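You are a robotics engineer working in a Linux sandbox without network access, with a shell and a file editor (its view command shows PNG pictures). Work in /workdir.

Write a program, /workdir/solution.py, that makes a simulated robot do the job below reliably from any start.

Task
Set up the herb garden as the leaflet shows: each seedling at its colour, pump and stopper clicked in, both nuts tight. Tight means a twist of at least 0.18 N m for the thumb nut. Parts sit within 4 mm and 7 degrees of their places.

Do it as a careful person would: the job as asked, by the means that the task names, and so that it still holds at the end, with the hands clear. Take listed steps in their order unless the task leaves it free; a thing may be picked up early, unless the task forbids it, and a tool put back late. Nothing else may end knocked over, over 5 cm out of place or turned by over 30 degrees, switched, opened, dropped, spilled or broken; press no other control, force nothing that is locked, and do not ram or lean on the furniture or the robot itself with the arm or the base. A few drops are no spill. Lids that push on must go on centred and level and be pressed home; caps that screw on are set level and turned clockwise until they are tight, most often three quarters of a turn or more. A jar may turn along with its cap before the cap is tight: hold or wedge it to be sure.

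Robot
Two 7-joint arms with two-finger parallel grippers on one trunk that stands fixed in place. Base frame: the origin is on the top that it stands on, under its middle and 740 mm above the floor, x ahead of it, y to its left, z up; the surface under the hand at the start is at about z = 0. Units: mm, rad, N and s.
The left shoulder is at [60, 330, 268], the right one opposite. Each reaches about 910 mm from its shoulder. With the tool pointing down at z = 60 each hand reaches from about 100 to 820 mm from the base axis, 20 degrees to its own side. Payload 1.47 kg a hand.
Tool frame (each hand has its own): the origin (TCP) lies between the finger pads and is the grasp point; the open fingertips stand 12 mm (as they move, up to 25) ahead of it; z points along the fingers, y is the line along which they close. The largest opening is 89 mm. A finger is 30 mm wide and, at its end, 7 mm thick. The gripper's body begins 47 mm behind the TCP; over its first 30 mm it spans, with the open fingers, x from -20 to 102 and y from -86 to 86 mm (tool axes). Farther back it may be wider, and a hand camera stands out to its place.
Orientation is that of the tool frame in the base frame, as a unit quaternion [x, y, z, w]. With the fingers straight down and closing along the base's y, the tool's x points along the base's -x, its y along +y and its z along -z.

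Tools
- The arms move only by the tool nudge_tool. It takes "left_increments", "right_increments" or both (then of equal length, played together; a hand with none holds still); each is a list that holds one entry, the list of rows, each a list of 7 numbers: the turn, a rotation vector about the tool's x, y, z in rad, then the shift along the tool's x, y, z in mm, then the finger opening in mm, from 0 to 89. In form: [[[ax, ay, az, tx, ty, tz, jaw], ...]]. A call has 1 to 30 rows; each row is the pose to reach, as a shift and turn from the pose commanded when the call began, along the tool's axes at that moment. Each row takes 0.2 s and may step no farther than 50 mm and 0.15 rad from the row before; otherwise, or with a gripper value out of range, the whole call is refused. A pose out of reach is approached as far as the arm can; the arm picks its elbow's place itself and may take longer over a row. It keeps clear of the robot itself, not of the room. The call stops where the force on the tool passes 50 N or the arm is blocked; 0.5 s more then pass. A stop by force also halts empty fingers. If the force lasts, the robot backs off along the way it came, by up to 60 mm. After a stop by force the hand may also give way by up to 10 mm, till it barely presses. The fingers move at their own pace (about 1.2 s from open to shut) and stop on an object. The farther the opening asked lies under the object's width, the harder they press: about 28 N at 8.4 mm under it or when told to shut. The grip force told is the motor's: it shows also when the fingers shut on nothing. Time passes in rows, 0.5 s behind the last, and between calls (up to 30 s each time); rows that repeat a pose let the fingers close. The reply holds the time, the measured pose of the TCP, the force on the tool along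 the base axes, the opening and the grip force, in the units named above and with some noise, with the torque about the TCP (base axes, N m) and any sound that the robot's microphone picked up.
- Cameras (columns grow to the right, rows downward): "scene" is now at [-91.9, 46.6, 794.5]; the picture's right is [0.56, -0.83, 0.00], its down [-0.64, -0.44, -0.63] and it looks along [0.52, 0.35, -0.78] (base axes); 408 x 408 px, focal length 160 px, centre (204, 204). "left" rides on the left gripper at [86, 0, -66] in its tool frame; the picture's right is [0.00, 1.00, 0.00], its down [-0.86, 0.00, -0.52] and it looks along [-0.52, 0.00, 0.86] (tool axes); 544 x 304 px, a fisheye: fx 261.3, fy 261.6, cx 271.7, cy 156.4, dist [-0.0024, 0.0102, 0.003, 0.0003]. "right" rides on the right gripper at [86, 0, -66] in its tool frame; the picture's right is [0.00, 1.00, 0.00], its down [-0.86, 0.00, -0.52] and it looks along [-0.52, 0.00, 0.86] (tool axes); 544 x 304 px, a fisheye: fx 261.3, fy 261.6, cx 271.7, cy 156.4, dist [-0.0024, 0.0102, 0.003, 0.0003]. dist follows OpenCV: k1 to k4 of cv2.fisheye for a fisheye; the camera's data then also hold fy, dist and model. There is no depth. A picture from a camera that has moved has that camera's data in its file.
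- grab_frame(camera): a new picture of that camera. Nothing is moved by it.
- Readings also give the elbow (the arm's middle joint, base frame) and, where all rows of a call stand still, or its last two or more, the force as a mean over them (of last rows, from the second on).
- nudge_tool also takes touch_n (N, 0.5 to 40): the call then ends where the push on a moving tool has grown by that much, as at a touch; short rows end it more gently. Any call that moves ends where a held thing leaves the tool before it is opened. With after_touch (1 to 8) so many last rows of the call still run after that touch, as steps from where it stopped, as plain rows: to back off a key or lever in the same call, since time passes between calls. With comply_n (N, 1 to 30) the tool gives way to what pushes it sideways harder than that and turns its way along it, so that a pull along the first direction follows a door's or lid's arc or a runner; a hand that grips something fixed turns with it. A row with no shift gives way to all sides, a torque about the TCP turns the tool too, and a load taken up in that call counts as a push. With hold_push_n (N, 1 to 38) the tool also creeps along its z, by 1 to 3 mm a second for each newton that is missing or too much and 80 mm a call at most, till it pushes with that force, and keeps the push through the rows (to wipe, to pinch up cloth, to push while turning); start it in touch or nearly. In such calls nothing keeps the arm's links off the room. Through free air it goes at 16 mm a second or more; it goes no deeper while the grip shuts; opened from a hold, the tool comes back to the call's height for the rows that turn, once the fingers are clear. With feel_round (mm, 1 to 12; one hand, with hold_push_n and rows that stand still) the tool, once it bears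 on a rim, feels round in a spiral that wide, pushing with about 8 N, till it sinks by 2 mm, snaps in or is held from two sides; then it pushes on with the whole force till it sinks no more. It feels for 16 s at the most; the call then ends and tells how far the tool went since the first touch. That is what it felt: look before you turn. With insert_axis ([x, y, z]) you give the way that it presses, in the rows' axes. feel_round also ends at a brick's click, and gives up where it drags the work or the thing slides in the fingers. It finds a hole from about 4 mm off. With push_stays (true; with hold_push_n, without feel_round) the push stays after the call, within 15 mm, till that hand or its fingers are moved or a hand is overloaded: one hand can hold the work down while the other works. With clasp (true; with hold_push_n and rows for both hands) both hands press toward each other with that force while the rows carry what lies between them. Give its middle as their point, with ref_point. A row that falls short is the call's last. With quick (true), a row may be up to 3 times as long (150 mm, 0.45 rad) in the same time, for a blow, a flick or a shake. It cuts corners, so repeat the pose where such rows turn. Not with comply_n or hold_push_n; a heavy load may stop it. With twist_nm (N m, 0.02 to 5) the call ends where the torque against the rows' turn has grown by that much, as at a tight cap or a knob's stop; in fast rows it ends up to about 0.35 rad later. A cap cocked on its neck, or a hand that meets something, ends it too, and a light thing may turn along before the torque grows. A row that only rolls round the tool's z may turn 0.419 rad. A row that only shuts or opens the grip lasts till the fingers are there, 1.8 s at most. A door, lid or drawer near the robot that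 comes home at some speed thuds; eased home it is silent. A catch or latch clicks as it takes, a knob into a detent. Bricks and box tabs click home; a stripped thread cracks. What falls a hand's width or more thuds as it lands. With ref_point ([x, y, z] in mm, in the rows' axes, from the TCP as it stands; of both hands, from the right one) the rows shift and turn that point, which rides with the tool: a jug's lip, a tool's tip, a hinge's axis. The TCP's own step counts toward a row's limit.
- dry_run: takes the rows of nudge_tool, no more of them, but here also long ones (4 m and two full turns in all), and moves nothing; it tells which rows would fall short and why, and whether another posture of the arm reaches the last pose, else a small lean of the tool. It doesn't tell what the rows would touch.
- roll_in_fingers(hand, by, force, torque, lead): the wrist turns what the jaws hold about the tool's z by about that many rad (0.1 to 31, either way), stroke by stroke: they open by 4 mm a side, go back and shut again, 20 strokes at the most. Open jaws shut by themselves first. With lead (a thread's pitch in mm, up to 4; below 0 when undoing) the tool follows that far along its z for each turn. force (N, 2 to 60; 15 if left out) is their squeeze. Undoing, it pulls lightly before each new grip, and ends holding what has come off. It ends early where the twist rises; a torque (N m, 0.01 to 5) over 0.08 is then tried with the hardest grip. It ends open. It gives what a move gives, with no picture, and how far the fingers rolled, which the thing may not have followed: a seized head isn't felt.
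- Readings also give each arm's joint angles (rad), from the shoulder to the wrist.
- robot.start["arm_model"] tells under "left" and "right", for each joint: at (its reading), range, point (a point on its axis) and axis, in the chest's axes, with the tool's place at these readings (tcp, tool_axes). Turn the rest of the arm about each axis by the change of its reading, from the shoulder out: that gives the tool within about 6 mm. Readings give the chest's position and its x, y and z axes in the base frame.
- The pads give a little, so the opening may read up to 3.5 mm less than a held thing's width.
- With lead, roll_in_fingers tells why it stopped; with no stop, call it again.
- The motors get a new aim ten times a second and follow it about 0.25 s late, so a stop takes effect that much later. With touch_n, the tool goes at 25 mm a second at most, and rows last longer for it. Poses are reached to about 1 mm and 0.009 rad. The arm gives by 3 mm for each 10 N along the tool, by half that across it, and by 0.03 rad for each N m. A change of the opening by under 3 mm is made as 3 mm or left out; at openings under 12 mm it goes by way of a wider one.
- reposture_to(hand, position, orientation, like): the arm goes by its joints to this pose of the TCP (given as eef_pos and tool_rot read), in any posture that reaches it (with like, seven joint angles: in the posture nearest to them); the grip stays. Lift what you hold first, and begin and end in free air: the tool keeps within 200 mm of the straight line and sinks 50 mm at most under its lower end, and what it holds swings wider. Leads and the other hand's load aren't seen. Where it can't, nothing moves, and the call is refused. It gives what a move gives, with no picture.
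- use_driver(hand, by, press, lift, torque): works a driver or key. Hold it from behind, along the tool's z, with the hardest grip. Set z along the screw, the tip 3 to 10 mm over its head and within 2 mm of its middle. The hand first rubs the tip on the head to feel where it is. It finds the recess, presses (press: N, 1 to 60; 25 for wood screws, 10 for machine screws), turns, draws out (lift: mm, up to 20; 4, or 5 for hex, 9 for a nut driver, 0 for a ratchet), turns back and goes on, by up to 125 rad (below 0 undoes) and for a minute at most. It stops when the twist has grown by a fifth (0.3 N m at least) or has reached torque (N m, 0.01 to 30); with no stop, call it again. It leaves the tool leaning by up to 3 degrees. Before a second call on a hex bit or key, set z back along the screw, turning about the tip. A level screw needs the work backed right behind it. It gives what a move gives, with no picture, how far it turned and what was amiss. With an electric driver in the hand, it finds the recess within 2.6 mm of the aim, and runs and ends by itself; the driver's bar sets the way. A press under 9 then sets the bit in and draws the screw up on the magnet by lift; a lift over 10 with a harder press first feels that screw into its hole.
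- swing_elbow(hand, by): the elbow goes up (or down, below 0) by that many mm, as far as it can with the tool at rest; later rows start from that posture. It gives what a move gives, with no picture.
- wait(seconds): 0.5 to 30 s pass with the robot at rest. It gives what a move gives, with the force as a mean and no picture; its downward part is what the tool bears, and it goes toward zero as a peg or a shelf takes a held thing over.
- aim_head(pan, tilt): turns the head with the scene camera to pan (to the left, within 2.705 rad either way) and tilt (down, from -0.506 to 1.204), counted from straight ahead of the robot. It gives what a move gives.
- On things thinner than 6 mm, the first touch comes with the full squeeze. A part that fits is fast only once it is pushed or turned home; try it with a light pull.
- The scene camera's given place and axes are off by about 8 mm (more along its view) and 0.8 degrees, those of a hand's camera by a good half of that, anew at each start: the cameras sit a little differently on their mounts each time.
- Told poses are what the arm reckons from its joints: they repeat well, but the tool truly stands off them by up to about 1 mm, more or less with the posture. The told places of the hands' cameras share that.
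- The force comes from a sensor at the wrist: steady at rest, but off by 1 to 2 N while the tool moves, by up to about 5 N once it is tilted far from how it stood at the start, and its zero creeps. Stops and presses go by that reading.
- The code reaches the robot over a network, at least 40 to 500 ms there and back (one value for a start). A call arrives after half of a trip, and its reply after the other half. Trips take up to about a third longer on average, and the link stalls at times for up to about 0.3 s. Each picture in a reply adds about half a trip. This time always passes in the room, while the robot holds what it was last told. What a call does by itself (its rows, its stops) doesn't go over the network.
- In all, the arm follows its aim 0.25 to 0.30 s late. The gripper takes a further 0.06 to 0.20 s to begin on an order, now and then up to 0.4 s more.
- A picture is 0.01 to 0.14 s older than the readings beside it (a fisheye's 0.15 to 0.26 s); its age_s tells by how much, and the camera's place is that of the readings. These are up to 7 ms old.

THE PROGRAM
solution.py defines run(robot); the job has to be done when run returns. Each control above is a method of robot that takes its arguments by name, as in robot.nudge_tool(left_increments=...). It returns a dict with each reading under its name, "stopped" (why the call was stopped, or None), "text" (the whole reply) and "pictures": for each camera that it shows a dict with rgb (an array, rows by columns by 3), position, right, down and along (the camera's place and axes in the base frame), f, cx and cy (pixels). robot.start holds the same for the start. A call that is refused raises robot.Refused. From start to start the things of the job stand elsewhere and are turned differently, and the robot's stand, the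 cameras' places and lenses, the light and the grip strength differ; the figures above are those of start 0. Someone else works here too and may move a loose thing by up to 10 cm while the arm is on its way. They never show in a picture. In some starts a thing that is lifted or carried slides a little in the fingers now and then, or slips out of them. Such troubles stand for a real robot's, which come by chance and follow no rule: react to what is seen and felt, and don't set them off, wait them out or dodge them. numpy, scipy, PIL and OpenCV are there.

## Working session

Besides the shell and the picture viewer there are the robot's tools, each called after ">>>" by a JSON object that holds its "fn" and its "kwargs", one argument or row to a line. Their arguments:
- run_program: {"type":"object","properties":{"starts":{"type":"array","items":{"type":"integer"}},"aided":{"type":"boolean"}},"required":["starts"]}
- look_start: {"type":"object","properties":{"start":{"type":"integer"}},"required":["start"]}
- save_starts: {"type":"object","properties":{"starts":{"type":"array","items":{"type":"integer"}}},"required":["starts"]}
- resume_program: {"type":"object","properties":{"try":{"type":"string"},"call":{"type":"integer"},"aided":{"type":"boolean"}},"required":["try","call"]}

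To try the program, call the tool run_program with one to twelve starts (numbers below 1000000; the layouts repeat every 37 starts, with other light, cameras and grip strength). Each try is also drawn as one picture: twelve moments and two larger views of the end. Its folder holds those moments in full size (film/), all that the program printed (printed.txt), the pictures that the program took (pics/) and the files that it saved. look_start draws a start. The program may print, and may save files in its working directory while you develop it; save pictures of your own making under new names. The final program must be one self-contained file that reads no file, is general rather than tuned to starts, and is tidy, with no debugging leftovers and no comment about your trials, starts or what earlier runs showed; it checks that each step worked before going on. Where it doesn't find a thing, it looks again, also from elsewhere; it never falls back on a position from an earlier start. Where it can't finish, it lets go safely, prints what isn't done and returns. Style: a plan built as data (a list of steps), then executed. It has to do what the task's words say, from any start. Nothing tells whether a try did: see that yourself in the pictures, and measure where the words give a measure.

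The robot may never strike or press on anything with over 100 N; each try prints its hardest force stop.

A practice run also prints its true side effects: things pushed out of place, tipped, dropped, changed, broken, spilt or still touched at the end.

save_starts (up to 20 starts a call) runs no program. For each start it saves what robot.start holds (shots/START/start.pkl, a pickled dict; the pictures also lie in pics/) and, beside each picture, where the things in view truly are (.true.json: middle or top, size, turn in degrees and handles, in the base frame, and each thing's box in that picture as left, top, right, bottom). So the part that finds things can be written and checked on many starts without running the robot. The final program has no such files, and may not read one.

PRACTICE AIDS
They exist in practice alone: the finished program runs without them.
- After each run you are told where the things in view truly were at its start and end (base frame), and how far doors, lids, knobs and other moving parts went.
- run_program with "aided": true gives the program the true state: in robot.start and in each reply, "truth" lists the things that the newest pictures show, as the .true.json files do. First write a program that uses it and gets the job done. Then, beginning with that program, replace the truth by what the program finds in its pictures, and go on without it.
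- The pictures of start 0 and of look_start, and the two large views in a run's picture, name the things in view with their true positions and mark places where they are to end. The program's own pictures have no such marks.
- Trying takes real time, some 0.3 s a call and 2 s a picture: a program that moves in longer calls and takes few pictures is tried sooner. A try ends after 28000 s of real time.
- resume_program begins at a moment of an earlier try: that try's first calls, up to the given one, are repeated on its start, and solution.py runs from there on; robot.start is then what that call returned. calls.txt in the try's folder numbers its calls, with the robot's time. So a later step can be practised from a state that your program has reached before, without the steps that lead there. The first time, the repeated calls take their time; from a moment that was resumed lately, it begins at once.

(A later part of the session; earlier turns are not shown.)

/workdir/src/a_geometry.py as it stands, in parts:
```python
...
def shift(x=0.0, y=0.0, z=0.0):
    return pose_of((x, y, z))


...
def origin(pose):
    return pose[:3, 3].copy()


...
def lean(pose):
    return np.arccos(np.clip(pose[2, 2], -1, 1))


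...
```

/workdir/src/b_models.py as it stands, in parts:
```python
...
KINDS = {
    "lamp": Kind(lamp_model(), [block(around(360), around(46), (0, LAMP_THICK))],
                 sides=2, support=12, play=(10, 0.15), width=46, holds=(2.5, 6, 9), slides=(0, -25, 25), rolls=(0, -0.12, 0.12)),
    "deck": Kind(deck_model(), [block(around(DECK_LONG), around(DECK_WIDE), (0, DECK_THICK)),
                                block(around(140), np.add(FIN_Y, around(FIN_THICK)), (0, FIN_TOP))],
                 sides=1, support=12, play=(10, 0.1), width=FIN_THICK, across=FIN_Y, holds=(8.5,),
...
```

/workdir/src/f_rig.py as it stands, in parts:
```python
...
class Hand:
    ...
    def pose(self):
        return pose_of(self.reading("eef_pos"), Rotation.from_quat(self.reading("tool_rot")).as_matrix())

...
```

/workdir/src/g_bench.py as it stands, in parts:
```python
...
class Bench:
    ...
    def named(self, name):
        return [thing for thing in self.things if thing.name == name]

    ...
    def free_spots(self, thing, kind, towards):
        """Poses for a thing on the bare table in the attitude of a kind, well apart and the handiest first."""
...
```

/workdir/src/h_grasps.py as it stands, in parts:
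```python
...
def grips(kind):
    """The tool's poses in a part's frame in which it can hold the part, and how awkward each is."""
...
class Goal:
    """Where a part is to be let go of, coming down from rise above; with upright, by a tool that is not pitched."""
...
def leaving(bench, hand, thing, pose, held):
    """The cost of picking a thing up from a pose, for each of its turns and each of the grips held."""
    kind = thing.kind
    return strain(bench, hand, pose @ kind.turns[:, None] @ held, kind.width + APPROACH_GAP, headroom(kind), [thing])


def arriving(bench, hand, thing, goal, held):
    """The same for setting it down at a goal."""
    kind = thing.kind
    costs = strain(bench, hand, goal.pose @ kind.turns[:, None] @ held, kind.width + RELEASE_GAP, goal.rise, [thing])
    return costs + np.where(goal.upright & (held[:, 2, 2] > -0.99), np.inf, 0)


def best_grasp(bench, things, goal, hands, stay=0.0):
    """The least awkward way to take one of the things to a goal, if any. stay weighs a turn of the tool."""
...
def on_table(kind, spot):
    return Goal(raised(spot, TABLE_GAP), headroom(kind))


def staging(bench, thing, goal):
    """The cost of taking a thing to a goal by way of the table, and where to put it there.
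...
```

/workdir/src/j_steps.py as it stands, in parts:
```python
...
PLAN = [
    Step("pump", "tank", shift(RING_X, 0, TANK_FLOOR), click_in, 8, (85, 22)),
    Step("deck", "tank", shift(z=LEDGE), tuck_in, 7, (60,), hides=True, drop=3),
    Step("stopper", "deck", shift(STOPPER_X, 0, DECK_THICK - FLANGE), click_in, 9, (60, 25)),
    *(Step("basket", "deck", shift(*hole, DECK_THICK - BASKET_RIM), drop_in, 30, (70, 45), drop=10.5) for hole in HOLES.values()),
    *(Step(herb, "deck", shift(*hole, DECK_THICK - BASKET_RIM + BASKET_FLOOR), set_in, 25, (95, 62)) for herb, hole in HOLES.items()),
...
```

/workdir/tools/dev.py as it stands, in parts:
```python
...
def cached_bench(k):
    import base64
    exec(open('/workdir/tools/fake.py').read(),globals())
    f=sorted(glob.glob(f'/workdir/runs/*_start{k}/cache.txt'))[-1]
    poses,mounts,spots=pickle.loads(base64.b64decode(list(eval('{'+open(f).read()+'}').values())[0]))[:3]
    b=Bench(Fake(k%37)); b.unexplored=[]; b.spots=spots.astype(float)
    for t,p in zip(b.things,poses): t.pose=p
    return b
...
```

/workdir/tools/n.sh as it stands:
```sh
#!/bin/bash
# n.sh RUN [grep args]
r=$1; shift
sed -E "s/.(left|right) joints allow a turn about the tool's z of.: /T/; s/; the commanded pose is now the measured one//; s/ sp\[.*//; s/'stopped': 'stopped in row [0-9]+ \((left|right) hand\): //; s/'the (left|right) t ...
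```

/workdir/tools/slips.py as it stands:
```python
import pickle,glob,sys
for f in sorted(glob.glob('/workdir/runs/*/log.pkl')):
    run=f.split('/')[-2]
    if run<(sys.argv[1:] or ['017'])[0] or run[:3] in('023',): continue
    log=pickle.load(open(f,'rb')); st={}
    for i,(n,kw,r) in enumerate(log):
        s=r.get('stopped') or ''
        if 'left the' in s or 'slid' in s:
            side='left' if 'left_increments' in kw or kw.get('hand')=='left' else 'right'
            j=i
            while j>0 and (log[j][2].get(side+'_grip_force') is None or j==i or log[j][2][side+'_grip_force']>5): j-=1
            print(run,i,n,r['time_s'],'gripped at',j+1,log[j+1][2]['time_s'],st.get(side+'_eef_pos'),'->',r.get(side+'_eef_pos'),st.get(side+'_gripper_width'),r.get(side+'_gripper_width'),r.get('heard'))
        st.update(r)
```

>>> {"fn": "run_program", "kwargs": {
  "starts": [25,26,27,28,29,30],
  "aided": true
}}

```text
start 25: the program ran to its end; ended at 2119 s after 799 calls; force stops 0; side effects: none; picture: runs/029_start25/film.png
truly, at the start (base frame, mm): herb garden tank middle [306.0, 163.0, 35.0], turned -94.0 degrees; planting deck middle [377.0, 446.0, 26.0], turned -176.0 degrees; net basket middle [180.0, -70.0, 26.0], turned 24.0 degrees; basil seedling middle [381.0, -284.0, 43.0], turned 62.0 degrees; net basket middle [171.0, 217.0, 26.0], turned 145.0 degrees; thyme seedling middle [226.0, -344.0, 43.0], turned -160.0 degrees; net basket middle [616.0, -137.0, 26.0], turned 30.0 degrees; mint seedling middle [512.0, -289.0, 43.0], turned -13.0 degrees; net basket middle [237.0, -153.0, 26.0], turned -4.0 degrees; sage seedling middle [343.0, -349.0, 43.0], turned 46.0 degrees; lamp post middle [193.0, 588.0, 115.0],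 turned -74.0 degrees; lamp post middle [255.0, 605.0, 115.0], turned -74.0 degrees; grow lamp middle [435.0, 139.0, 22.0], turned -89.0 degrees; water pump middle [105.0, -106.0, 17.0], turned -63.0 degrees; thumb nut middle [344.0, -101.0, 10.0], turned 80.0 degrees; thumb nut middle [398.0, -128.0, 10.0], turned -12.0 degrees
truly, at the end (base frame, mm): herb garden tank middle [302.0, 164.0, 35.0], turned -94.0 degrees; planting deck middle [303.0, 163.0, 72.0], turned -94.0 degrees; net basket middle [310.0, 261.0, 52.0], turned 51.0 degrees; basil seedling middle [311.0, 261.0, 72.0], turned 118.0 degrees; net basket middle [304.0, 144.0, 52.0], turned -172.0 degrees; thyme seedling middle [307.0, 203.0, 72.0], turned -74.0 degrees; net basket middle [301.0, 87.0, 52.0], turned 150.0 degrees; mint seedling middle [304.0, 144.0, 72.0], turned -62.0 degrees; net basket middle [308.0, 203.0, 52.0], turned 53.0 degrees; sage seedling middle [301.0, 88.0, 72.0], turned 101.0 degrees; lamp post middle [292.0, 0.0, 115.0], turned -5.0 degrees; lamp post middle [314.0, 327.0, 115.0], turned -5.0 degrees; grow lamp middle [303.0, 164.0, 204.0], turned -94.0 degrees; thumb nut middle [292.0, 0.0, 219.0], turned -39.0 degrees; thumb nut middle [314.0, 327.0, 219.0], turned 0.0 degrees; filler stopper middle [295.0, 41.0, 70.0], turned 86.0 degrees
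Trying again: stopped in row 10 (left hand): the held thing left the tool; the commanded pose is now the measured one
Trying again: the pump is not where it was
Trying again: stopped in row 9 (right hand): the held thing left the tool; the commanded pose is now the measured one

start 26: the program ran to its end; ended at 1878 s after 776 calls; force stops 0; side effects: none; picture: runs/029_start26/film.png
truly, at the start (base frame, mm): herb garden tank middle [262.0, 265.0, 35.0], turned -93.0 degrees; planting deck middle [187.0, 527.0, 26.0], turned -178.0 degrees; net basket middle [242.0, -248.0, 26.0], turned -151.0 degrees; basil seedling middle [311.0, -160.0, 47.0], turned -90.0 degrees; net basket middle [10.0, 192.0, 26.0], turned -80.0 degrees; thyme seedling middle [198.0, 4.0, 43.0], turned 105.0 degrees; net basket middle [59.0, -169.0, 26.0], turned 131.0 degrees; mint seedling middle [377.0, -282.0, 43.0], turned -71.0 degrees; net basket middle [546.0, -127.0, 26.0], turned 127.0 degrees; sage seedling middle [208.0, -80.0, 43.0], turned -177.0 degrees; lamp post middle [338.0, 658.0, 115.0], turned -95.0 degrees; lamp post middle [402.0, 653.0, 115.0], turned -95.0 degrees; grow lamp middle [390.0, 238.0, 22.0], turned -90.0 degrees; water pump middle [110.0, 145.0, 17.0], turned -89.0 degrees; thumb nut middle [318.0, 37.0, 10.0], turned 35.0 degrees; thumb nut middle [322.0, -26.0, 10.0], turned -144.0 degrees
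truly, at the end (base frame, mm): herb garden tank middle [257.0, 265.0, 35.0], turned -92.0 degrees; planting deck middle [259.0, 264.0, 72.0], turned -92.0 degrees; net basket middle [262.0, 304.0, 52.0], turned 148.0 degrees; basil seedling middle [265.0, 362.0, 72.0], turned -17.0 degrees; net basket middle [257.0, 188.0, 52.0], turned 125.0 degrees; thyme seedling middle [262.0, 304.0, 72.0], turned 162.0 degrees; net basket middle [260.0, 246.0, 52.0], turned -19.0 degrees; mint seedling middle [260.0, 246.0, 72.0], turned -73.0 degrees; net basket middle [264.0, 362.0, 52.0], turned 36.0 degrees; sage seedling middle [258.0, 188.0, 72.0], turned 166.0 degrees; lamp post middle [265.0, 429.0, 115.0], turned 86.0 degrees; lamp post middle [251.0, 102.0, 115.0], turned 177.0 degrees; grow lamp middle [258.0, 265.0, 204.0], turned -93.0 degrees; thumb nut middle [251.0, 102.0, 220.0], turned 36.0 degrees; thumb nut middle [265.0, 429.0, 219.0], turned -49.0 degrees; filler stopper middle [254.0, 142.0, 70.0], turned 87.0 degrees
Trying again: the pump is not where it was

start 27: the program ran to its end; ended at 3099 s after 983 calls; force stops 0; side effects: none; picture: runs/029_start27/film.png
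truly, at the start (base frame, mm): herb garden tank middle [239.0, 395.0, 35.0], turned -90.0 degrees; planting deck middle [192.0, 663.0, 22.0], turned 175.0 degrees; net basket middle [207.0, -87.0, 26.0], turned -97.0 degrees; basil seedling middle [282.0, 66.0, 43.0], turned 125.0 degrees; net basket middle [533.0, 55.0, 26.0], turned 6.0 degrees; thyme seedling middle [233.0, 121.0, 43.0], turned -89.0 degrees; net basket middle [297.0, -77.0, 26.0], turned 172.0 degrees; mint seedling middle [353.0, 138.0, 43.0], turned 136.0 degrees; net basket middle [-7.0, 122.0, 26.0], turned -109.0 degrees; sage seedling middle [248.0, -5.0, 47.0], turned -90.0 degrees; lamp post middle [221.0, 823.0, 115.0], turned -102.0 degrees; lamp post middle [284.0, 810.0, 115.0], turned -102.0 degrees; grow lamp middle [413.0, 407.0, 22.0], turned -90.0 degrees; water pump middle [121.0, 206.0, 17.0], turned -97.0 degrees; thumb nut middle [295.0, 125.0, 10.0], turned -146.0 degrees; thumb nut middle [291.0, 179.0, 10.0], turned 86.0 degrees
truly, at the end (base frame, mm): herb garden tank middle [239.0, 395.0, 35.0], turned -90.0 degrees; planting deck middle [192.0, 663.0, 22.0], turned 175.0 degrees; net basket middle [207.0, -87.0, 26.0], turned -97.0 degrees; basil seedling middle [282.0, 66.0, 43.0], turned 125.0 degrees; net basket middle [533.0, 55.0, 26.0], turned 6.0 degrees; thyme seedling middle [233.0, 121.0, 43.0], turned -89.0 degrees; net basket middle [297.0, -77.0, 26.0], turned 172.0 degrees; mint seedling middle [353.0, 138.0, 43.0], turned 136.0 degrees; net basket middle [-7.0, 122.0, 26.0], turned -109.0 degrees; sage seedling middle [248.0, -5.0, 47.0], turned -90.0 degrees; lamp post middle [221.0, 823.0, 115.0], turned -102.0 degrees; lamp post middle [284.0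, 810.0, 115.0], turned -102.0 degrees; grow lamp middle [413.0, 407.0, 22.0], turned -90.0 degrees; water pump middle [116.0, 118.0, 17.0], turned 180.0 degrees; thumb nut middle [295.0, 125.0, 10.0], turned -146.0 degrees; filler stopper middle [215.0, 183.0, 13.0], turned -134.0 degrees
Trying again: no hand can take the part to its place
Trying again: stopped in row 10 (right hand): the held thing left the tool; the commanded pose is now the measured one
Trying again: no hand can take the part to its place
Trying again: no hand can take the part to its place
Trying again: stopped in row 10 (right hand): the held thing left the tool; the commanded pose is now the measured one
Trying again: stopped in row 10 (right hand): the held thing left the tool; the commanded pose is now the measured one
Trying again: stopped (right hand): the held thing left the tool; the commanded pose is now the measured one
Trying again: no hand can take the part to its place
Trying again: no hand can take the part to its place
Trying again: no hand can take the part to its place
Trying again: stopped in row 10 (left hand): the held thing left the tool; the commanded pose is now the measured one
Trying again: no hand can take the part to its place
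Stopped, as no hand can take the part to its place. Not done: pump, deck, stopper, basket, basket, basket, basket, basil, thyme, mint, sage, post, post, lamp, nut, nut.

start 28: the program ran to its end; ended at 1562 s after 684 calls; force stops 0; side effects: none; picture: runs/029_start28/film.png
truly, at the start (base frame, mm): herb garden tank middle [168.0, 634.0, 35.0], turned -4.0 degrees; planting deck middle [375.0, 857.0, 26.0], turned 2.0 degrees; net basket middle [460.0, 67.0, 26.0], turned -1.0 degrees; basil seedling middle [352.0, 145.0, 47.0], turned -90.0 degrees; net basket middle [185.0, 492.0, 26.0], turned -108.0 degrees; thyme seedling middle [244.0, 145.0, 47.0], turned -90.0 degrees; net basket middle [149.0, 79.0, 26.0], turned -132.0 degrees; mint seedling middle [521.0, 221.0, 43.0], turned -48.0 degrees; net basket middle [299.0, 513.0, 26.0], turned 161.0 degrees; sage seedling middle [351.0, 40.0, 43.0], turned -15.0 degrees; lamp post middle [222.0, 977.0, 115.0], turned -90.0 degrees; lamp post middle [286.0, 976.0, 115.0], turned -90.0 degrees; grow lamp middle [410.0, 594.0, 22.0], turned -95.0 degrees; water pump middle [212.0, 385.0, 17.0], turned 52.0 degrees; thumb nut middle [274.0, 306.0, 10.0], turned -153.0 degrees; thumb nut middle [352.0, 240.0, 10.0], turned 173.0 degrees
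truly, at the end (base frame, mm): herb garden tank middle [165.0, 629.0, 35.0], turned -3.0 degrees; planting deck middle [166.0, 631.0, 72.0], turned -3.0 degrees; net basket middle [68.0, 639.0, 52.0], turned 144.0 degrees; basil seedling middle [68.0, 640.0, 72.0], turned 25.0 degrees; net basket middle [241.0, 628.0, 52.0], turned 157.0 degrees; thyme seedling middle [126.0, 636.0, 72.0], turned 84.0 degrees; net basket middle [184.0, 632.0, 52.0], turned 11.0 degrees; mint seedling middle [184.0, 632.0, 72.0], turned -99.0 degrees; net basket middle [126.0, 635.0, 52.0], turned -173.0 degrees; sage seedling middle [240.0, 627.0, 72.0], turned 115.0 degrees; lamp post middle [2.0, 639.0, 115.0], turned 175.0 degrees; lamp post middle [329.0, 620.0, 115.0], turned 86.0 degrees; grow lamp middle [165.0, 630.0, 204.0], turned 177.0 degrees; thumb nut middle [2.0, 639.0, 219.0], turned -25.0 degrees; filler stopper middle [288.0, 623.0, 70.0], turned 176.0 degrees

start 29: the program ran to its end; ended at 1906 s after 771 calls; force stops 0; side effects: none; picture: runs/029_start29/film.png
truly, at the start (base frame, mm): herb garden tank middle [255.0, 232.0, 35.0], turned -82.0 degrees; planting deck middle [261.0, 504.0, 26.0], turned -4.0 degrees; net basket middle [120.0, 157.0, 26.0], turned -168.0 degrees; basil seedling middle [334.0, -94.0, 43.0], turned 108.0 degrees; net basket middle [266.0, -124.0, 26.0], turned 31.0 degrees; thyme seedling middle [156.0, -95.0, 43.0], turned 5.0 degrees; net basket middle [32.0, -185.0, 26.0], turned 90.0 degrees; mint seedling middle [354.0, -263.0, 43.0], turned 66.0 degrees; net basket middle [235.0, -336.0, 26.0], turned 1.0 degrees; sage seedling middle [235.0, -212.0, 47.0], turned -95.0 degrees;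 lamp post middle [286.0, 658.0, 115.0], turned -129.0 degrees; lamp post middle [336.0, 618.0, 115.0], turned -129.0 degrees; grow lamp middle [391.0, 184.0, 22.0], turned -89.0 degrees; water pump middle [131.0, -20.0, 17.0], turned -133.0 degrees; thumb nut middle [334.0, -14.0, 10.0], turned 87.0 degrees; thumb nut middle [444.0, -110.0, 10.0], turned -44.0 degrees
truly, at the end (base frame, mm): herb garden tank middle [253.0, 237.0, 35.0], turned -82.0 degrees; planting deck middle [254.0, 237.0, 72.0], turned -82.0 degrees; net basket middle [250.0, 277.0, 52.0], turned -99.0 degrees; basil seedling middle [243.0, 334.0, 72.0], turned 176.0 degrees; net basket middle [243.0, 334.0, 52.0], turned 116.0 degrees; thyme seedling middle [251.0, 278.0, 72.0], turned 43.0 degrees; net basket middle [266.0, 162.0, 52.0], turned -98.0 degrees; mint seedling middle [257.0, 220.0, 72.0], turned 60.0 degrees; net basket middle [258.0, 220.0, 52.0], turned -22.0 degrees; sage seedling middle [265.0, 163.0, 72.0], turned -162.0 degrees; lamp post middle [277.0, 74.0, 115.0], turned 6.0 degrees; lamp post middle [230.0, 399.0, 115.0], turned 6.0 degrees; grow lamp middle [253.0, 236.0, 204.0], turned 98.0 degrees; thumb nut middle [230.0, 399.0, 219.0], turned 135.0 degrees; thumb nut middle [277.0, 74.0, 219.0], turned -153.0 degrees; filler stopper middle [270.0, 116.0, 70.0], turned -82.0 degrees
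Trying again: the left hand met something at [137. -12.  39.]
Trying again: the left hand met something at [142. -16.  38.]

start 30: the program ran to its end; ended at 1699 s after 729 calls; force stops 0; side effects: none; picture: runs/029_start30/film.png
truly, at the start (base frame, mm): herb garden tank middle [265.0, 73.0, 35.0], turned -91.0 degrees; planting deck middle [297.0, 347.0, 26.0], turned 2.0 degrees; net basket middle [364.0, -185.0, 26.0], turned 15.0 degrees; basil seedling middle [421.0, -463.0, 43.0], turned -108.0 degrees; net basket middle [105.0, 84.0, 26.0], turned -15.0 degrees; thyme seedling middle [167.0, -402.0, 43.0], turned -120.0 degrees; net basket middle [19.0, -119.0, 26.0], turned 127.0 degrees; mint seedling middle [446.0, -351.0, 47.0], turned -88.0 degrees; net basket middle [265.0, -471.0, 26.0], turned -133.0 degrees; sage seedling middle [339.0, -476.0, 43.0], turned 143.0 degrees; lamp post middle [272.0, 478.0, 115.0], turned -98.0 degrees; lamp post middle [335.0, 469.0, 115.0], turned -98.0 degrees; grow lamp middle [450.0, 90.0, 22.0], turned 86.0 degrees; water pump middle [238.0, -178.0, 23.0], turned -99.0 degrees; thumb nut middle [244.0, -268.0, 10.0], turned 128.0 degrees; thumb nut middle [624.0, -267.0, 10.0], turned -135.0 degrees
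truly, at the end (base frame, mm): herb garden tank middle [263.0, 75.0, 35.0], turned -91.0 degrees; planting deck middle [264.0, 75.0, 72.0], turned -91.0 degrees; net basket middle [267.0, 115.0, 52.0], turned 60.0 degrees; basil seedling middle [267.0, 173.0, 72.0], turned -153.0 degrees; net basket middle [267.0, 172.0, 52.0], turned -103.0 degrees; thyme seedling middle [267.0, 115.0, 72.0], turned -81.0 degrees; net basket middle [267.0, 58.0, 52.0], turned 156.0 degrees; mint seedling middle [268.0, 57.0, 72.0], turned 166.0 degrees; net basket middle [266.0, -2.0, 52.0], turned -43.0 degrees; sage seedling middle [266.0, -2.0, 72.0], turned -129.0 degrees; lamp post middle [262.0, -89.0, 115.0], turned -2.0 degrees; lamp post middle [265.0, 239.0, 115.0], turned 178.0 degrees; grow lamp middle [264.0, 75.0, 204.0], turned -91.0 degrees; thumb nut middle [262.0, -89.0, 219.0], turned -123.0 degrees; thumb nut middle [265.0, 240.0, 219.0], turned 4.0 degrees; filler stopper middle [263.0, -47.0, 70.0], turned -91.0 degrees
Trying again: stopped in row 8 (left hand): the held thing left the tool; the commanded pose is now the measured one
```

```bash
cd /workdir; tools/n.sh 029_start27 | cut -c1-170 | head -120
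```

```text
  93   172 STEP pump
  93   172 pick pump left c4.5 pitch 120 at [119.0 184.1 16.8]
 108   226 locate pump q0.88 n95 [0.0 -0.8 0.2][0.1 0.0 0.0] at [118.2 184.4 16.8] T[0.1 -1.2 0.2]t90
 108   226 locate stopper q0.83 n60 [-1.2 1.4 0.0][0.0 0.0 -1.0] at [214.9 183.1 0.0]
 108   226 locate thyme q0.60 n34 [-2.8 0.1 -0.1] at [231.9 121.7 0.1] T[1.1 -0.7 -0.1]t0
 110   232 locate pump q0.80 n127 [0.0 -0.2 0.9][0.4 0.0 0.0] at [118.1 185.3 16.8] T[0.3 -2.1 0.2]t90
 113   239 gripped left p[119.3 196.7 30.6] F[0.4 -0.3 0.3] M[0.04 0.10 0.05] w34.0 g25.6 off[-0.1 0.0 0.3] 
 118   246 load pump q0.39 n107 [0.0 0.1 0.7][-0.0 -0.1 -0.0] T[0.7 -0.0 -1.9]t90
 118   246 load pump q0.83 n51 [-0.7 -0.0 4.1][-0.0 -7.4 -0.0] T[0.7 -0.0 -1.9]t90
 122   255 lowered left p[159.9 40.5 31.9] F[0.5 -0.5 0.2] M[0.11 0.07 -0.01] w34.0 g25.2 off[-0.5 0.2 -3.2] 
 124   259 pick pump right c1.3 pitch 90 at [164.3 36.4 16.8]
 138   314 locate pump q0.75 n96 [0.0 2.4 -2.2][0.4 0.0 0.0] at [167.6 36.5 16.8] T[0.8 -1.7 0.2]t90
 138   314 locate stopper q0.89 n49 [-0.1 0.5 0.0][0.0 0.0 0.8] at [214.5 183.3 0.0]
 138   314 locate sage q0.69 n84 [-1.8 0.2 0.0] at [247.4 -3.6 3.6] T[0.6 -1.4 0.4]t0
 138   314 locate thyme q0.74 n102 [0.8 0.4 0.2] at [232.7 122.1 0.2] T[0.3 -1.1 -0.2]t0
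 138   314 locate basil q0.85 n78 [-3.0 0.2 0.0] at [280.5 67.5 0.7] T[1.5 -1.5 -0.7]t0
 140   319 locate pump q0.75 n132 [0.0 0.3 -0.9][0.3 0.0 0.0] at [168.4 36.1 16.8] T[0.1 -1.2 0.2]t90
 143   327 gripped right p[155.6 49.0 30.0] F[0.1 0.0 -0.3] M[-0.01 0.04 -0.01] w33.7 g23.8 off[0.1 0.3 0.2] 
 148   337 load pump q0.56 n110 [0.0 0.1 -0.8][-0.0 -0.1 -0.0] T[0.1 0.3 0.2]t89
 148   337 load pump q0.84 n110 [-2.8 0.4 -3.3][-0.0 -1.4 -0.0] T[0.1 0.3 0.2]t89
 152   346 lowered right p[114.7 118.3 30.5] F[0.6 0.1 0.0] M[0.00 0.04 -0.01] w33.7 g23.5 off[-0.2 -0.0 -5.8] 
 155   351 pick pump right c0.6 pitch 100 at [99.7 132.9 16.8]
 158   384 locate pump q0.76 n94 [0.0 0.1 3.0][-0.1 0.0 -0.0] at [101.8 130.7 16.8] T[1.0 -0.4 0.2]t90
 158   384 locate stopper q0.82 n44 [-1.3 0.7 0.0][0.0 0.0 2.7] at [213.1 182.9 0.0]
 158   384 locate thyme q0.64 n109 [-2.0 -0.1 0.1] at [230.7 121.9 0.4] T[2.3 -0.9 -0.4]t0
 160   390 locate pump q0.69 n129 [0.0 0.6 -0.3][0.7 0.0 0.0] at [101.2 130.6 16.8] T[1.4 -0.5 0.2]t90
 163   397 gripped right p[112.9 119.5 30.1] F[0.5 -0.1 0.0] M[-0.01 0.06 -0.01] w33.7 g25.4 off[0.5 -0.1 0.5] 
 166   401 load pump q0.56 n109 [0.0 0.1 0.2] T[0.2 -0.1 0.7]t90
 166   401 load pump q0.84 n108 [-2.1 0.4 -1.1][0.0 -1.6 -0.0] T[0.2 -0.1 0.7]t90
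 170   410 lowered right p[111.2 121.4 30.4] F[0.7 -1.0 2.4] M[-0.01 0.10 -0.01] w33.7 g25.9 off[-0.6 0.1 -5.3] 
 173   416 pick pump right c0.6 pitch 100 at [99.7 132.9 16.8]
 176   448 locate pump q0.77 n94 [0.0 0.1 0.8][0.2 0.0 0.0] at [100.3 132.3 16.8] T[0.4 -1.0 0.2]t90
 176   448 locate stopper q0.84 n44 [0.4 0.3 0.0][0.0 0.0 0.1] at [213.1 183.4 0.0]
 176   448 locate thyme q0.70 n108 [-0.1 0.2 0.2] at [230.6 122.1 0.6] T[2.4 -1.1 -0.6]t0
 178   454 locate pump q0.70 n129 [0.0 0.5 0.5][0.8 0.0 0.0] at [100.2 131.5 16.8] T[0.2 -0.5 0.2]t90
 181   462 gripped right p[111.0 120.3 30.4] F[0.6 0.0 -0.3] M[-0.02 0.06 -0.02] w33.7 g25.5 off[-0.5 -0.3 0.8] 
 184   466 load pump q0.64 n107 [-0.0 0.1 -0.1] T[0.1 0.2 1.0]t90
 184   466 load pump q0.87 n105 [-1.6 0.3 -1.1][0.0 -1.3 -0.0] T[0.1 0.2 1.0]t90
 187   473 lowered right p[110.6 123.0 30.1] F[0.4 0.0 -0.3] M[-0.03 0.05 -0.01] w33.1 g25.2 off[-0.1 1.1 -3.3] 
 190   479 TROUBLE no hand can take the part to its place
 190   479 pick pump right c0.6 pitch 100 at [99.7 132.9 16.8]
 193   511 locate pump q0.80 n94 [0.0 -0.3 -1.2][0.1 0.0 0.0] at [99.1 134.0 16.8] T[0.6 -0.8 0.2]t90
 193   511 locate stopper q0.86 n44 [-0.4 0.0 0.0][0.0 0.0 -0.8] at [212.8 183.0 0.0]
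 193   511 locate thyme q0.68 n108 [-0.2 -0.1 0.1] at [230.4 122.0 0.6] T[2.6 -1.0 -0.6]t0
 195   517 locate pump q0.69 n128 [0.0 0.1 0.3][1.0 0.0 0.0] at [99.3 133.7 16.8] T[0.2 -0.8 0.2]t90
 198   524 gripped right p[110.3 122.8 29.7] F[0.4 0.1 -0.3] M[-0.02 0.06 -0.01] w33.7 g24.9 off[-0.3 -0.0 0.1] 
 201   528 load pump q0.55 n109 [-0.0 0.0 -0.2] T[-0.2 0.0 0.6]t90
 201   528 load pump q0.84 n109 [-2.2 0.3 -1.4][0.0 -1.5 -0.0] T[-0.2 0.0 0.6]t90
 203   535 lowered right p[111.7 121.4 30.2] F[0.7 -0.1 -0.4] M[-0.03 0.06 -0.02] w33.1 g25.2 off[0.1 -0.0 -5.1] 
 206   540 pick pump right c0.6 pitch 100 at [99.7 132.9 16.8]
 209   573 locate pump q0.79 n94 [0.0 -0.1 1.5][0.1 0.0 0.0] at [100.8 131.9 16.8] T[0.9 -0.7 0.2]t90
 209   573 locate stopper q0.85 n44 [0.0 -0.4 -0.0][0.0 0.0 1.2] at [213.1 182.8 0.0]
 209   573 locate thyme q0.70 n108 [0.3 -0.1 0.2] at [230.8 121.9 0.8] T[2.2 -0.9 -0.8]t0
 211   579 locate pump q0.71 n129 [0.0 0.4 0.1][0.5 0.0 0.0] at [100.6 131.5 16.8] T[0.9 -0.4 0.2]t90
 214   586 gripped right p[112.4 121.0 29.6] F[0.5 0.1 -0.1] M[-0.03 0.07 -0.03] w33.1 g25.2 off[0.5 0.5 -0.0] 
 217   591 load pump q0.60 n106 [0.0 -0.0 -0.7] T[-0.3 -0.0 0.7]t90
 217   591 load pump q0.87 n105 [-1.9 0.1 -1.8][-0.0 -1.3 0.0] T[-0.3 -0.0 0.7]t90
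 221   600 lowered right p[112.5 120.4 29.8] F[0.5 -0.2 -0.1] M[-0.01 0.06 -0.02] w33.1 g25.3 off[0.5 -0.4 -5.1] 
 224   605 pick pump right c0.6 pitch 100 at [99.7 132.9 16.8]
 227   638 locate pump q0.77 n94 [0.0 -0.2 2.2][-0.1 0.0 -0.0] at [101.4 131.5 16.8] T[0.4 -0.2 0.2]t90
 227   638 locate stopper q0.83 n44 [0.4 0.2 0.0][0.0 0.0 -1.4] at [213.2 183.2 0.0]
 227   638 locate thyme q0.65 n108 [-0.1 0.3 0.1] at [230.6 122.2 0.9] T[2.4 -1.2 -0.9]t0
 229   643 locate pump q0.65 n129 [0.0 0.6 0.2][0.8 0.0 0.0] at [101.1 130.9 16.8] T[0.4 0.1 0.2]t90
 232   651 gripped right p[113.0 119.8 29.6] F[0.4 -0.2 -0.3] M[0.00 0.07 -0.01] w33.7 g25.2 off[0.6 -0.2 -0.0] 
 235   655 load pump q0.60 n110 [-0.0 -0.2 -0.1] T[-0.1 -0.1 -0.1]t90
 235   655 load pump q0.85 n109 [-1.9 0.1 -1.8][0.0 -2.0 -0.0] T[-0.1 -0.1 -0.1]t90
 239   664 lowered right p[111.8 122.3 29.9] F[0.4 0.0 -0.3] M[-0.05 0.09 -0.03] w33.7 g24.9 off[0.6 0.9 -2.7] 
 242   669 pick pump right c0.6 pitch 100 at [99.7 132.9 16.8]
 245   702 locate pump q0.80 n93 [0.0 -0.6 -1.1] at [99.4 134.1 16.8] T[1.3 -0.8 0.2]t90
 245   702 locate stopper q0.83 n44 [-0.1 0.2 0.0][0.0 0.0 0.8] at [213.0 183.2 0.0]
 245   702 locate thyme q0.66 n108 [-0.2 -0.1 0.0] at [230.5 122.0 0.9] T[2.5 -1.0 -0.9]t0
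 247   708 locate pump q0.70 n129 [0.0 0.1 0.0][0.4 0.0 0.0] at [99.4 134.0 16.8] T[1.3 -0.9 0.2]t90
 250   715 gripped right p[110.5 123.1 30.1] F[0.6 0.1 -0.2] M[-0.04 0.08 -0.01] w33.7 g25.0 off[-0.1 0.1 0.5] 
 251   718 TROUBLE stopped in row 10 (right hand): the held thing left the tool
 278   762 locate pump q0.81 n249 [0.0 1.6 2.8][0.3 0.0 0.0] at [104.5 120.7 16.8] T[-0.8 0.5 0.2]t90
 278   762 pick pump right c0.7 pitch 100 at [104.5 120.7 16.8]
 293   817 locate pump q0.84 n93 [0.0 0.0 -1.9][-0.1 0.0 -0.0] at [103.1 121.9 16.8] T[0.7 -0.7 0.2]t90
 293   817 locate stopper q0.83 n45 [-0.2 -0.4 0.0][0.0 0.0 -0.6] at [213.2 182.8 0.0]
 293   817 locate thyme q0.66 n106 [-0.1 -0.7 -0.2] at [230.4 121.3 0.7] T[2.6 -0.3 -0.7]t0
 295   823 locate pump q0.75 n129 [0.0 0.1 -0.2] at [102.9 122.0 16.8] T[0.9 -0.7 0.2]t90
 298   830 gripped right p[115.0 111.3 30.2] F[0.8 0.2 -0.1] M[-0.05 0.11 -0.01] w33.7 g25.0 off[0.3 -0.2 0.6] 
 301   834 load pump q0.55 n109 [-0.0 -0.1 -0.1] T[0.5 0.2 1.0]t90
 301   834 load pump q0.86 n108 [-2.2 0.1 -1.3][-0.0 -1.2 0.0] T[0.5 0.2 1.0]t90
 305   843 lowered right p[111.9 120.8 30.1] F[0.8 0.3 -1.0] M[-0.07 0.10 -0.03] w33.1 g25.0 off[0.1 -0.1 -5.7] 
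 308   849 pick pump right c0.6 pitch 100 at [99.7 132.9 16.8]
 311   881 locate pump q0.75 n94 [0.0 1.4 1.5][-0.1 0.0 -0.0] at [99.8 130.8 16.8] T[1.0 -0.5 0.2]t90
 311   881 locate stopper q0.85 n44 [0.0 0.3 0.0][0.0 0.0 0.5] at [213.0 183.0 0.0]
 311   881 locate thyme q0.69 n108 [0.1 0.7 0.0] at [230.5 122.0 0.7] T[2.5 -1.0 -0.7]t0
 313   887 locate pump q0.72 n128 [0.0 0.4 0.1][0.2 0.0 0.0] at [99.6 130.5 16.8] T[1.1 -0.2 0.2]t90
 316   894 gripped right p[110.7 119.4 29.9] F[0.6 0.1 -0.3] M[-0.04 0.09 -0.01] w33.7 g25.1 off[-0.0 0.0 0.3] 
 319   898 load pump q0.58 n109 [-0.0 -0.3 -0.0] T[-0.2 -0.5 1.0]t90
 319   898 load pump q0.86 n109 [-2.0 -0.1 -1.2][0.0 -1.4 -0.0] T[-0.2 -0.5 1.0]t90
 323   907 lowered right p[111.4 121.4 29.8] F[0.6 -0.4 0.9] M[-0.02 0.08 -0.01] w33.7 g24.9 off[0.1 0.3 -5.5] 
 326   913 pick pump right c0.6 pitch 100 at [99.7 132.9 16.8]
 329   946 locate pump q0.79 n94 [0.0 0.5 1.0][0.4 0.0 0.0] at [100.1 131.8 16.8] T[0.5 -0.6 0.2]t90
 329   946 locate stopper q0.84 n44 [0.1 0.1 0.0][0.0 0.0 -0.5] at [213.0 183.2 0.0]
 329   946 locate thyme q0.65 n109 [0.0 0.1 0.1] at [230.5 122.1 0.9] T[2.5 -1.1 -0.9]t0
 331   952 locate pump q0.71 n128 [0.0 0.3 0.5] at [100.2 131.3 16.8] T[0.4 -0.1 0.2]t90
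 334   959 gripped right p[111.9 120.2 29.6] F[0.7 0.1 -0.4] M[-0.05 0.10 -0.02] w33.7 g24.7 off[0.5 -0.0 -0.0] 
 337   963 load pump q0.59 n109 [0.0 -0.0 -0.3] T[-0.0 0.1 0.1]t90
 337   963 load pump q0.87 n107 [-1.9 0.2 -1.5][0.0 -1.4 0.0] T[-0.0 0.1 0.1]t90
 341   972 lowered right p[111.9 121.3 29.6] F[0.5 -0.3 1.8] M[-0.02 0.10 0.00] w33.7 g25.2 off[-0.1 0.4 -5.4] 
 344   977 pick pump right c0.6 pitch 100 at [99.7 132.9 16.8]
 347  1010 locate pump q0.78 n94 [0.0 0.1 1.1][-0.5 0.0 -0.0] at [100.4 132.1 16.8] T[0.5 -0.7 0.2]t90
 347  1010 locate stopper q0.84 n44 [0.1 -0.4 -0.0][0.0 0.0 1.1] at [213.3 183.0 0.0]
 347  1010 locate thyme q0.70 n108 [0.2 -0.1 0.0] at [230.7 121.9 0.9] T[2.3 -0.9 -0.9]t0
 349  1016 locate pump q0.66 n129 [0.0 0.6 0.1][0.7 0.0 0.0] at [100.0 131.6 16.8] T[0.6 -0.3 0.2]t90
 352  1023 gripped right p[111.0 120.7 29.8] F[0.1 0.2 -0.2] M[-0.06 0.03 -0.01] w33.7 g24.9 off[-0.2 0.2 0.2] 
 355  1027 load pump q0.55 n109 [0.0 0.2 0.0] T[0.2 -0.6 0.8]t90
 355  1027 load pump q0.86 n109 [-2.2 0.4 -1.2][-0.0 -1.5 -0.0] T[0.2 -0.6 0.8]t90
 357  1034 lowered right p[111.4 121.8 29.9] F[0.7 -0.5 2.1] M[-0.05 0.12 -0.01] w33.7 g25.5 off[-0.1 0.1 -5.5] 
 360  1039 TROUBLE no hand can take the part to its place
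 360  1039 pick pump right c0.6 pitch 100 at [99.7 132.9 16.8]
 363  1072 locate pump q0.77 n94 [0.0 -0.3 0.9][-0.4 0.0 -0.0] at [100.6 132.5 16.8] T[0.3 -1.1 0.2]t90
 363  1072 locate stopper q0.83 n44 [0.3 0.2 0.0][0.0 0.0 -0.5] at [213.4 183.4 0.0]
 363  1072 locate thyme q0.65 n108 [0.3 0.4 0.1] at [231.0 122.4 1.0] T[2.0 -1.4 -1.0]t0
 365  1078 locate pump q0.67 n128 [0.0 0.7 0.2][0.7 0.0 0.0] at [100.2 131.8 16.8] T[0.4 -0.6 0.2]t90
 368  1085 gripped right p[111.5 119.8 29.8] F[0.5 0.3 -0.2] M[-0.06 0.08 -0.02] w33.7 g24.9 off[0.1 -1.0 0.2] 
 371  1089 load pump q0.58 n109 [0.0 -0.0 -0.1] T[0.1 -0.3 1.0]t90
 371  1089 load pump q0.87 n107 [-1.9 0.2 -1.3][0.0 -1.5 0.0] T[0.1 -0.3 1.0]t90
```

```bash
cd /workdir; python3 tools/slips.py 029; for r in 25 26 29 30; do echo == $r; tools/n.sh 029_start$r -B4 -A3 TROUBLE | cut -c1-150; done
```

```text
029_start25 133 nudge_tool 347.6 gripped at 132 345.1 [107.2, -113.0, 29.8] -> [107.3, -113.1, 94.1] 33.6 24.0 None
029_start25 399 nudge_tool 936.5 gripped at 398 933.8 [615.6, -138.1, 66.7] -> [615.6, -138.0, 108.2] 46.5 43.2 None
029_start27 251 nudge_tool 717.8 gripped at 250 715.3 [110.5, 123.1, 30.1] -> [110.5, 122.9, 93.1] 33.7 23.2 None
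029_start27 476 nudge_tool 1471.7 gripped at 475 1469.0 [112.5, 120.1, 30.3] -> [112.1, 120.8, 92.7] 33.1 23.2 None
029_start27 580 nudge_tool 1779.5 gripped at 579 1777.0 [111.8, 121.9, 29.8] -> [112.0, 121.5, 92.9] 33.7 23.2 None
029_start27 628 reposture_to 1893.7 gripped at 625 1887.4 [174.3, 58.8, 116.5] -> [158.4, 73.2, 117.4] 33.7 23.2 None
029_start27 888 nudge_tool 2803.2 gripped at 887 2800.9 [114.8, 116.7, 29.5] -> [115.6, 116.4, 93.9] 33.7 23.6 None
029_start30 453 nudge_tool 875.4 gripped at 452 873.2 [335.2, 467.4, 189.4] -> [335.7, 467.2, 256.9] 16.0 5.6 None
== 25
 127   330 locate pump q0.92 n88 [0.0 -0.5 0.2][-1.5 0.0 -0.0] at [114.7 -126.2 16.8] T[0.5 -0.4 0.2]t90
 127   330 locate basket q0.94 n106 [-0.7 -0.0 0.0] at [178.8 -69.6 0.0] T[1.2 -0.4 0.5]t0
 129   336 locate pump q0.86 n113 [0.0 -0.1 0.1][0.5 0.0 0.0] at [114.5 -126.2 16.8] T[0.9 -0.3 0.2]t90
 132   345 gripped left p[107.2 -113.0 29.8] F[0.5 -0.3 0.8] M[0.03 0.06 0.00] w33.6 g23.8 off[-0.2 -0.9 0.2] 
 133   348 TROUBLE stopped in row 10 (left hand): the held thing left the tool
 159   398 locate pump q0.86 n247 [0.0 -0.8 -0.2][0.5 0.0 0.0] at [215.6 -28.0 16.8] T[1.7 -0.0 0.2]t90
 159   398 pick pump right c7.4 pitch 50 at [215.6 -28.0 16.8]
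 163   415 locate pump q0.87 n139 [0.0 0.9 -1.4][-0.1 0.0 -0.0] at [217.1 -28.8 16.8] T[0.2 0.8 0.2]t90
--
 180   456 pick pump right c0.8 pitch 10 at [92.0 77.5 0.0]
 184   465 locate pump q0.90 n100 [0.6 -1.6 0.0] at [92.6 76.0 0.0] T[1.4 1.0 0.0]t0
 186   470 locate pump q0.86 n135 [0.2 0.4 0.0] at [92.8 76.4 0.0] T[1.2 0.6 0.0]t0
 189   479 gripped right p[93.3 78.6 44.0] F[0.0 -0.2 0.8] M[0.06 -0.01 0.01] w23.7 g0.0 off[-0.1 0.1 -0.3] 
 191   483 TROUBLE the pump is not where it was
 214   528 locate pump q0.81 n257 [0.8 0.1 0.0] at [164.7 24.0 0.0] T[0.3 1.0 0.0]t0
 214   528 pick pump right c0.8 pitch 10 at [164.7 24.0 0.0]
 225   555 locate pump q0.89 n100 [-0.7 -0.4 0.0] at [164.0 23.5 0.0] T[1.0 1.5 0.0]t0
--
 381   893 pick basket right c1.1 pitch 10 at [615.1 -137.0 0.0]
 393   921 locate basket q0.87 n101 [-0.9 0.4 0.0] at [614.2 -136.6 0.0] T[1.8 -0.4 0.5]t0
 395   926 locate basket q0.76 n150 [0.3 -0.2 0.0] at [614.6 -136.9 0.0] T[1.4 -0.1 0.5]t0
 398   934 gripped right p[615.6 -138.1 66.7] F[-0.6 -0.3 1.0] M[0.04 -0.11 -0.01] w46.5 g18.8 off[-0.0 0.6 -0.1] 
 399   936 TROUBLE stopped in row 9 (right hand): the held thing left the tool
 417   973 locate basket q0.88 n286 [0.0 -0.2 -0.1][0.2 0.0 0.1] at [614.6 -140.1 14.3] T[1.4 -0.5 -0.0]t77
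 417   973 pick basket left c2.4 pitch 30 at [170.8 217.2 0.0]
 426   996 locate basket q0.91 n104 [-0.6 0.6 0.0] at [170.2 217.8 0.0] T[0.8 -0.8 0.5]t0
== 26
 114   234 pick pump left c1.7 pitch 110 at [109.8 122.7 16.8]
 128   288 locate pump q0.89 n89 [0.0 1.3 0.3] at [111.1 123.1 16.8] T[-0.3 -1.0 0.2]t90
 128   288 locate basket q0.95 n98 [0.7 0.2 0.0] at [9.9 191.9 0.0] T[0.1 0.1 0.5]t0
 130   294 locate pump q0.00 n119 [0.0 1.3 -3.6][7.2 0.0 0.0] at [112.5 119.5 16.8] T[-50.9 -55.2 0.2]t90
 130   294 TROUBLE the pump is not where it was
 147   320 locate pump q0.82 n243 [0.0 -0.1 0.2][-0.1 0.0 -0.0] at [59.4 64.8 16.8] T[0.4 -0.7 0.2]t90
 147   320 pick pump right c2.0 pitch 80 at [59.4 64.8 16.8]
 161   377 locate pump q0.80 n104 [0.0 -0.6 -0.4][-0.5 0.0 -0.0] at [58.8 64.4 16.8] T[0.8 -0.3 0.2]t90
== 29
 109   241 pick pump left c6.7 pitch 40 at [115.7 -35.4 16.8]
 126   296 locate pump q0.80 n85 [0.0 -0.4 -0.4][-0.1 0.0 -0.0] at [115.1 -35.4 16.8] T[0.1 -1.3 0.2]t90
 126   296 locate thyme q0.66 n51 [-1.0 0.4 -0.1] at [155.3 -93.3 0.5] T[0.7 -1.7 -0.5]t0
 128   302 locate pump q0.79 n113 [0.0 0.2 0.0][0.8 0.0 0.0] at [115.3 -35.5 16.8] T[0.2 -1.4 0.2]t90
 131   311 TROUBLE the left hand met something at [137. -12.  39.]
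 131   311 pick pump left c9.5 pitch 40 at [115.3 -35.5 16.8]
 134   321 locate pump q0.78 n67 [0.0 -0.1 0.1][-0.2 -0.0 -0.0] at [115.3 -35.4 16.8] T[0.1 -1.4 0.2]t90
 134   321 locate thyme q0.71 n81 [0.7 1.0 0.3] at [156.1 -92.3 0.7] T[-0.1 -2.7 -0.7]t0
 136   327 locate pump q0.77 n109 [0.0 -0.1 0.1][-0.4 0.0 -0.0] at [115.3 -35.3 16.8] T[-0.0 -1.5 0.2]t90
 139   336 TROUBLE the left hand met something at [142. -16.  38.]
 139   336 pick pump right c8.1 pitch 40 at [115.3 -35.3 16.8]
 154   369 locate pump q0.79 n67 [0.0 0.6 -0.7][0.4 0.0 0.0] at [115.3 -36.2 16.8] T[0.1 -0.7 0.2]t90
 154   369 locate thyme q0.68 n65 [-0.7 -1.6 0.1] at [155.4 -93.9 0.8] T[0.6 -1.1 -0.8]t0
== 30
 447   861 locate post q0.72 n69 [0.4 -1.3 0.0][0.0 0.0 0.5] at [335.5 468.1 6.0] T[-0.5 0.9 0.0]t0
 447   861 locate post q0.67 n53 [4.0 -1.6 0.0][0.0 0.0 -5.3] at [272.3 477.4 6.0] T[-0.3 0.6 0.0]t0
 449   865 locate post q0.67 n98 [-0.2 -0.2 0.0][0.0 0.0 -0.8] at [335.6 467.9 6.0] T[-0.6 1.1 0.0]t0
 452   873 gripped left p[335.2 467.4 189.4] F[0.7 0.3 0.2] M[0.09 0.06 0.00] w16.0 g26.4 off[-0.4 -0.5 0.6] 
 453   875 TROUBLE stopped in row 8 (left hand): the held thing left the tool
 480   919 locate post q0.61 n186 [-0.1 -0.1 0.0][0.0 0.0 -1.1] at [335.6 467.1 6.0] T[-0.6 0.9 0.0]t0
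 480   919 pick post left c0.2 pitch 0 at [335.6 467.1 6.0]
 484   924 locate post q0.69 n70 [0.1 -0.6 0.0][0.0 0.0 0.1] at [336.2 467.1 6.0] T[-1.2 0.9 0.0]t0
```

```bash
cd /workdir; cat > /tmp/d.py <<'E'
exec(open('/workdir/tools/dev.py').read()); exec(open('/workdir/tools/fake.py').read())
import time
b=cached_bench(27); t=b.named('pump')[0]; tank=b.named('tank')[0]
goal=Goal(tank.pose@PLAN[0].seat,85); print(origin(goal.pose))
up=KINDS['pump']; held,costs=grips(up)
for h in b.hands:
    t0=t.pose; t.pose=shift(2000,0,0); a=arriving(b,h,t,goal,held).min(0)+costs; t.pose=t0
    print(h.side,[(round(np.degrees(np.arctan2(g[0,2],-g[2,2]))),round(c,1)) for g,c in zip(held,a) if c<np.inf])
start=t.pose
held,costs=grips(t.kind)
exits=[(h,costs+leaving(b,h,t,start,held).min(0)) for h in b.hands]
for h,c in exits: print(h.side,np.sort(c)[:5])
exits=[(hand, held[costs < np.inf], costs[costs < np.inf]) for hand, costs in exits if costs.min() < np.inf]
for spot in b.free_spots(t,up,origin(goal.pose)):
    first=[np.min(c+arriving(b,h,t,on_table(up,spot),hd)) for h,hd,c in exits]
    t.pose=spot; s=best_grasp(b,[t],goal,b.hands); t.pose=start
    print(origin(spot).round(),np.round(first,1),s and (s.hand.side,round(s.cost,1)))
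t1=time.time(); r=staging(b,t,goal); print(r[0],origin(r[2].pose),lean(r[2].pose),time.time()-t1)
E
python3 /tmp/d.py
```

```text
[240.82 275.61   4.  ]
left []
right []
left [1.98 2.25 2.4  2.67 2.83]
right [3.97 4.01 4.94 4.97 5.81]
[148. 117.   0.] [inf inf] None
[ 84. 117.   0.] [inf inf] None
[ 20. 213.   0.] [inf inf] None
[148.  53.   0.] [inf inf] None
[-44. 213.   0.] [inf inf] None
[-76. 277.   0.] [inf inf] None
[148. -11.   0.] [inf inf] None
[ 84. 469.   0.] [inf inf] None
[-76.  85.   0.] [inf inf] None
[372.  53.   0.] [inf inf] None
[ 20. 469.   0.] [inf inf] None
[-76. 405.   0.] [inf inf] None
[340. -11.   0.] [inf inf] None
[116. -75.   0.] [inf inf] None
[436.  85.   0.] [inf inf] None
[-44. 469.   0.] [inf inf] None
[404. -11.   0.] [inf inf] None
[  52. -107.    0.] [inf inf] None
[ 84. 532.   0.] [inf inf] None
[ 116. -139.    0.] [inf inf] None
[468.  21.   0.] [inf inf] None
[372. -75.   0.] [inf inf] None
[ 20. 532.   0.] [inf inf] None
[ 244. -171.    0.] [inf inf] None
[468. -43.   0.] [inf inf] None
[-44. 532.   0.] [inf inf] None
[  52. -171.    0.] [inf inf] None
[ 372. -139.    0.] [inf inf] None
[ 308. -171.    0.] [inf inf] None
[ 148. -203.    0.] [inf inf] None
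17.171616795350683 [164.26  36.39  19.79] 1.5707963267948963 38.95749831199646
```

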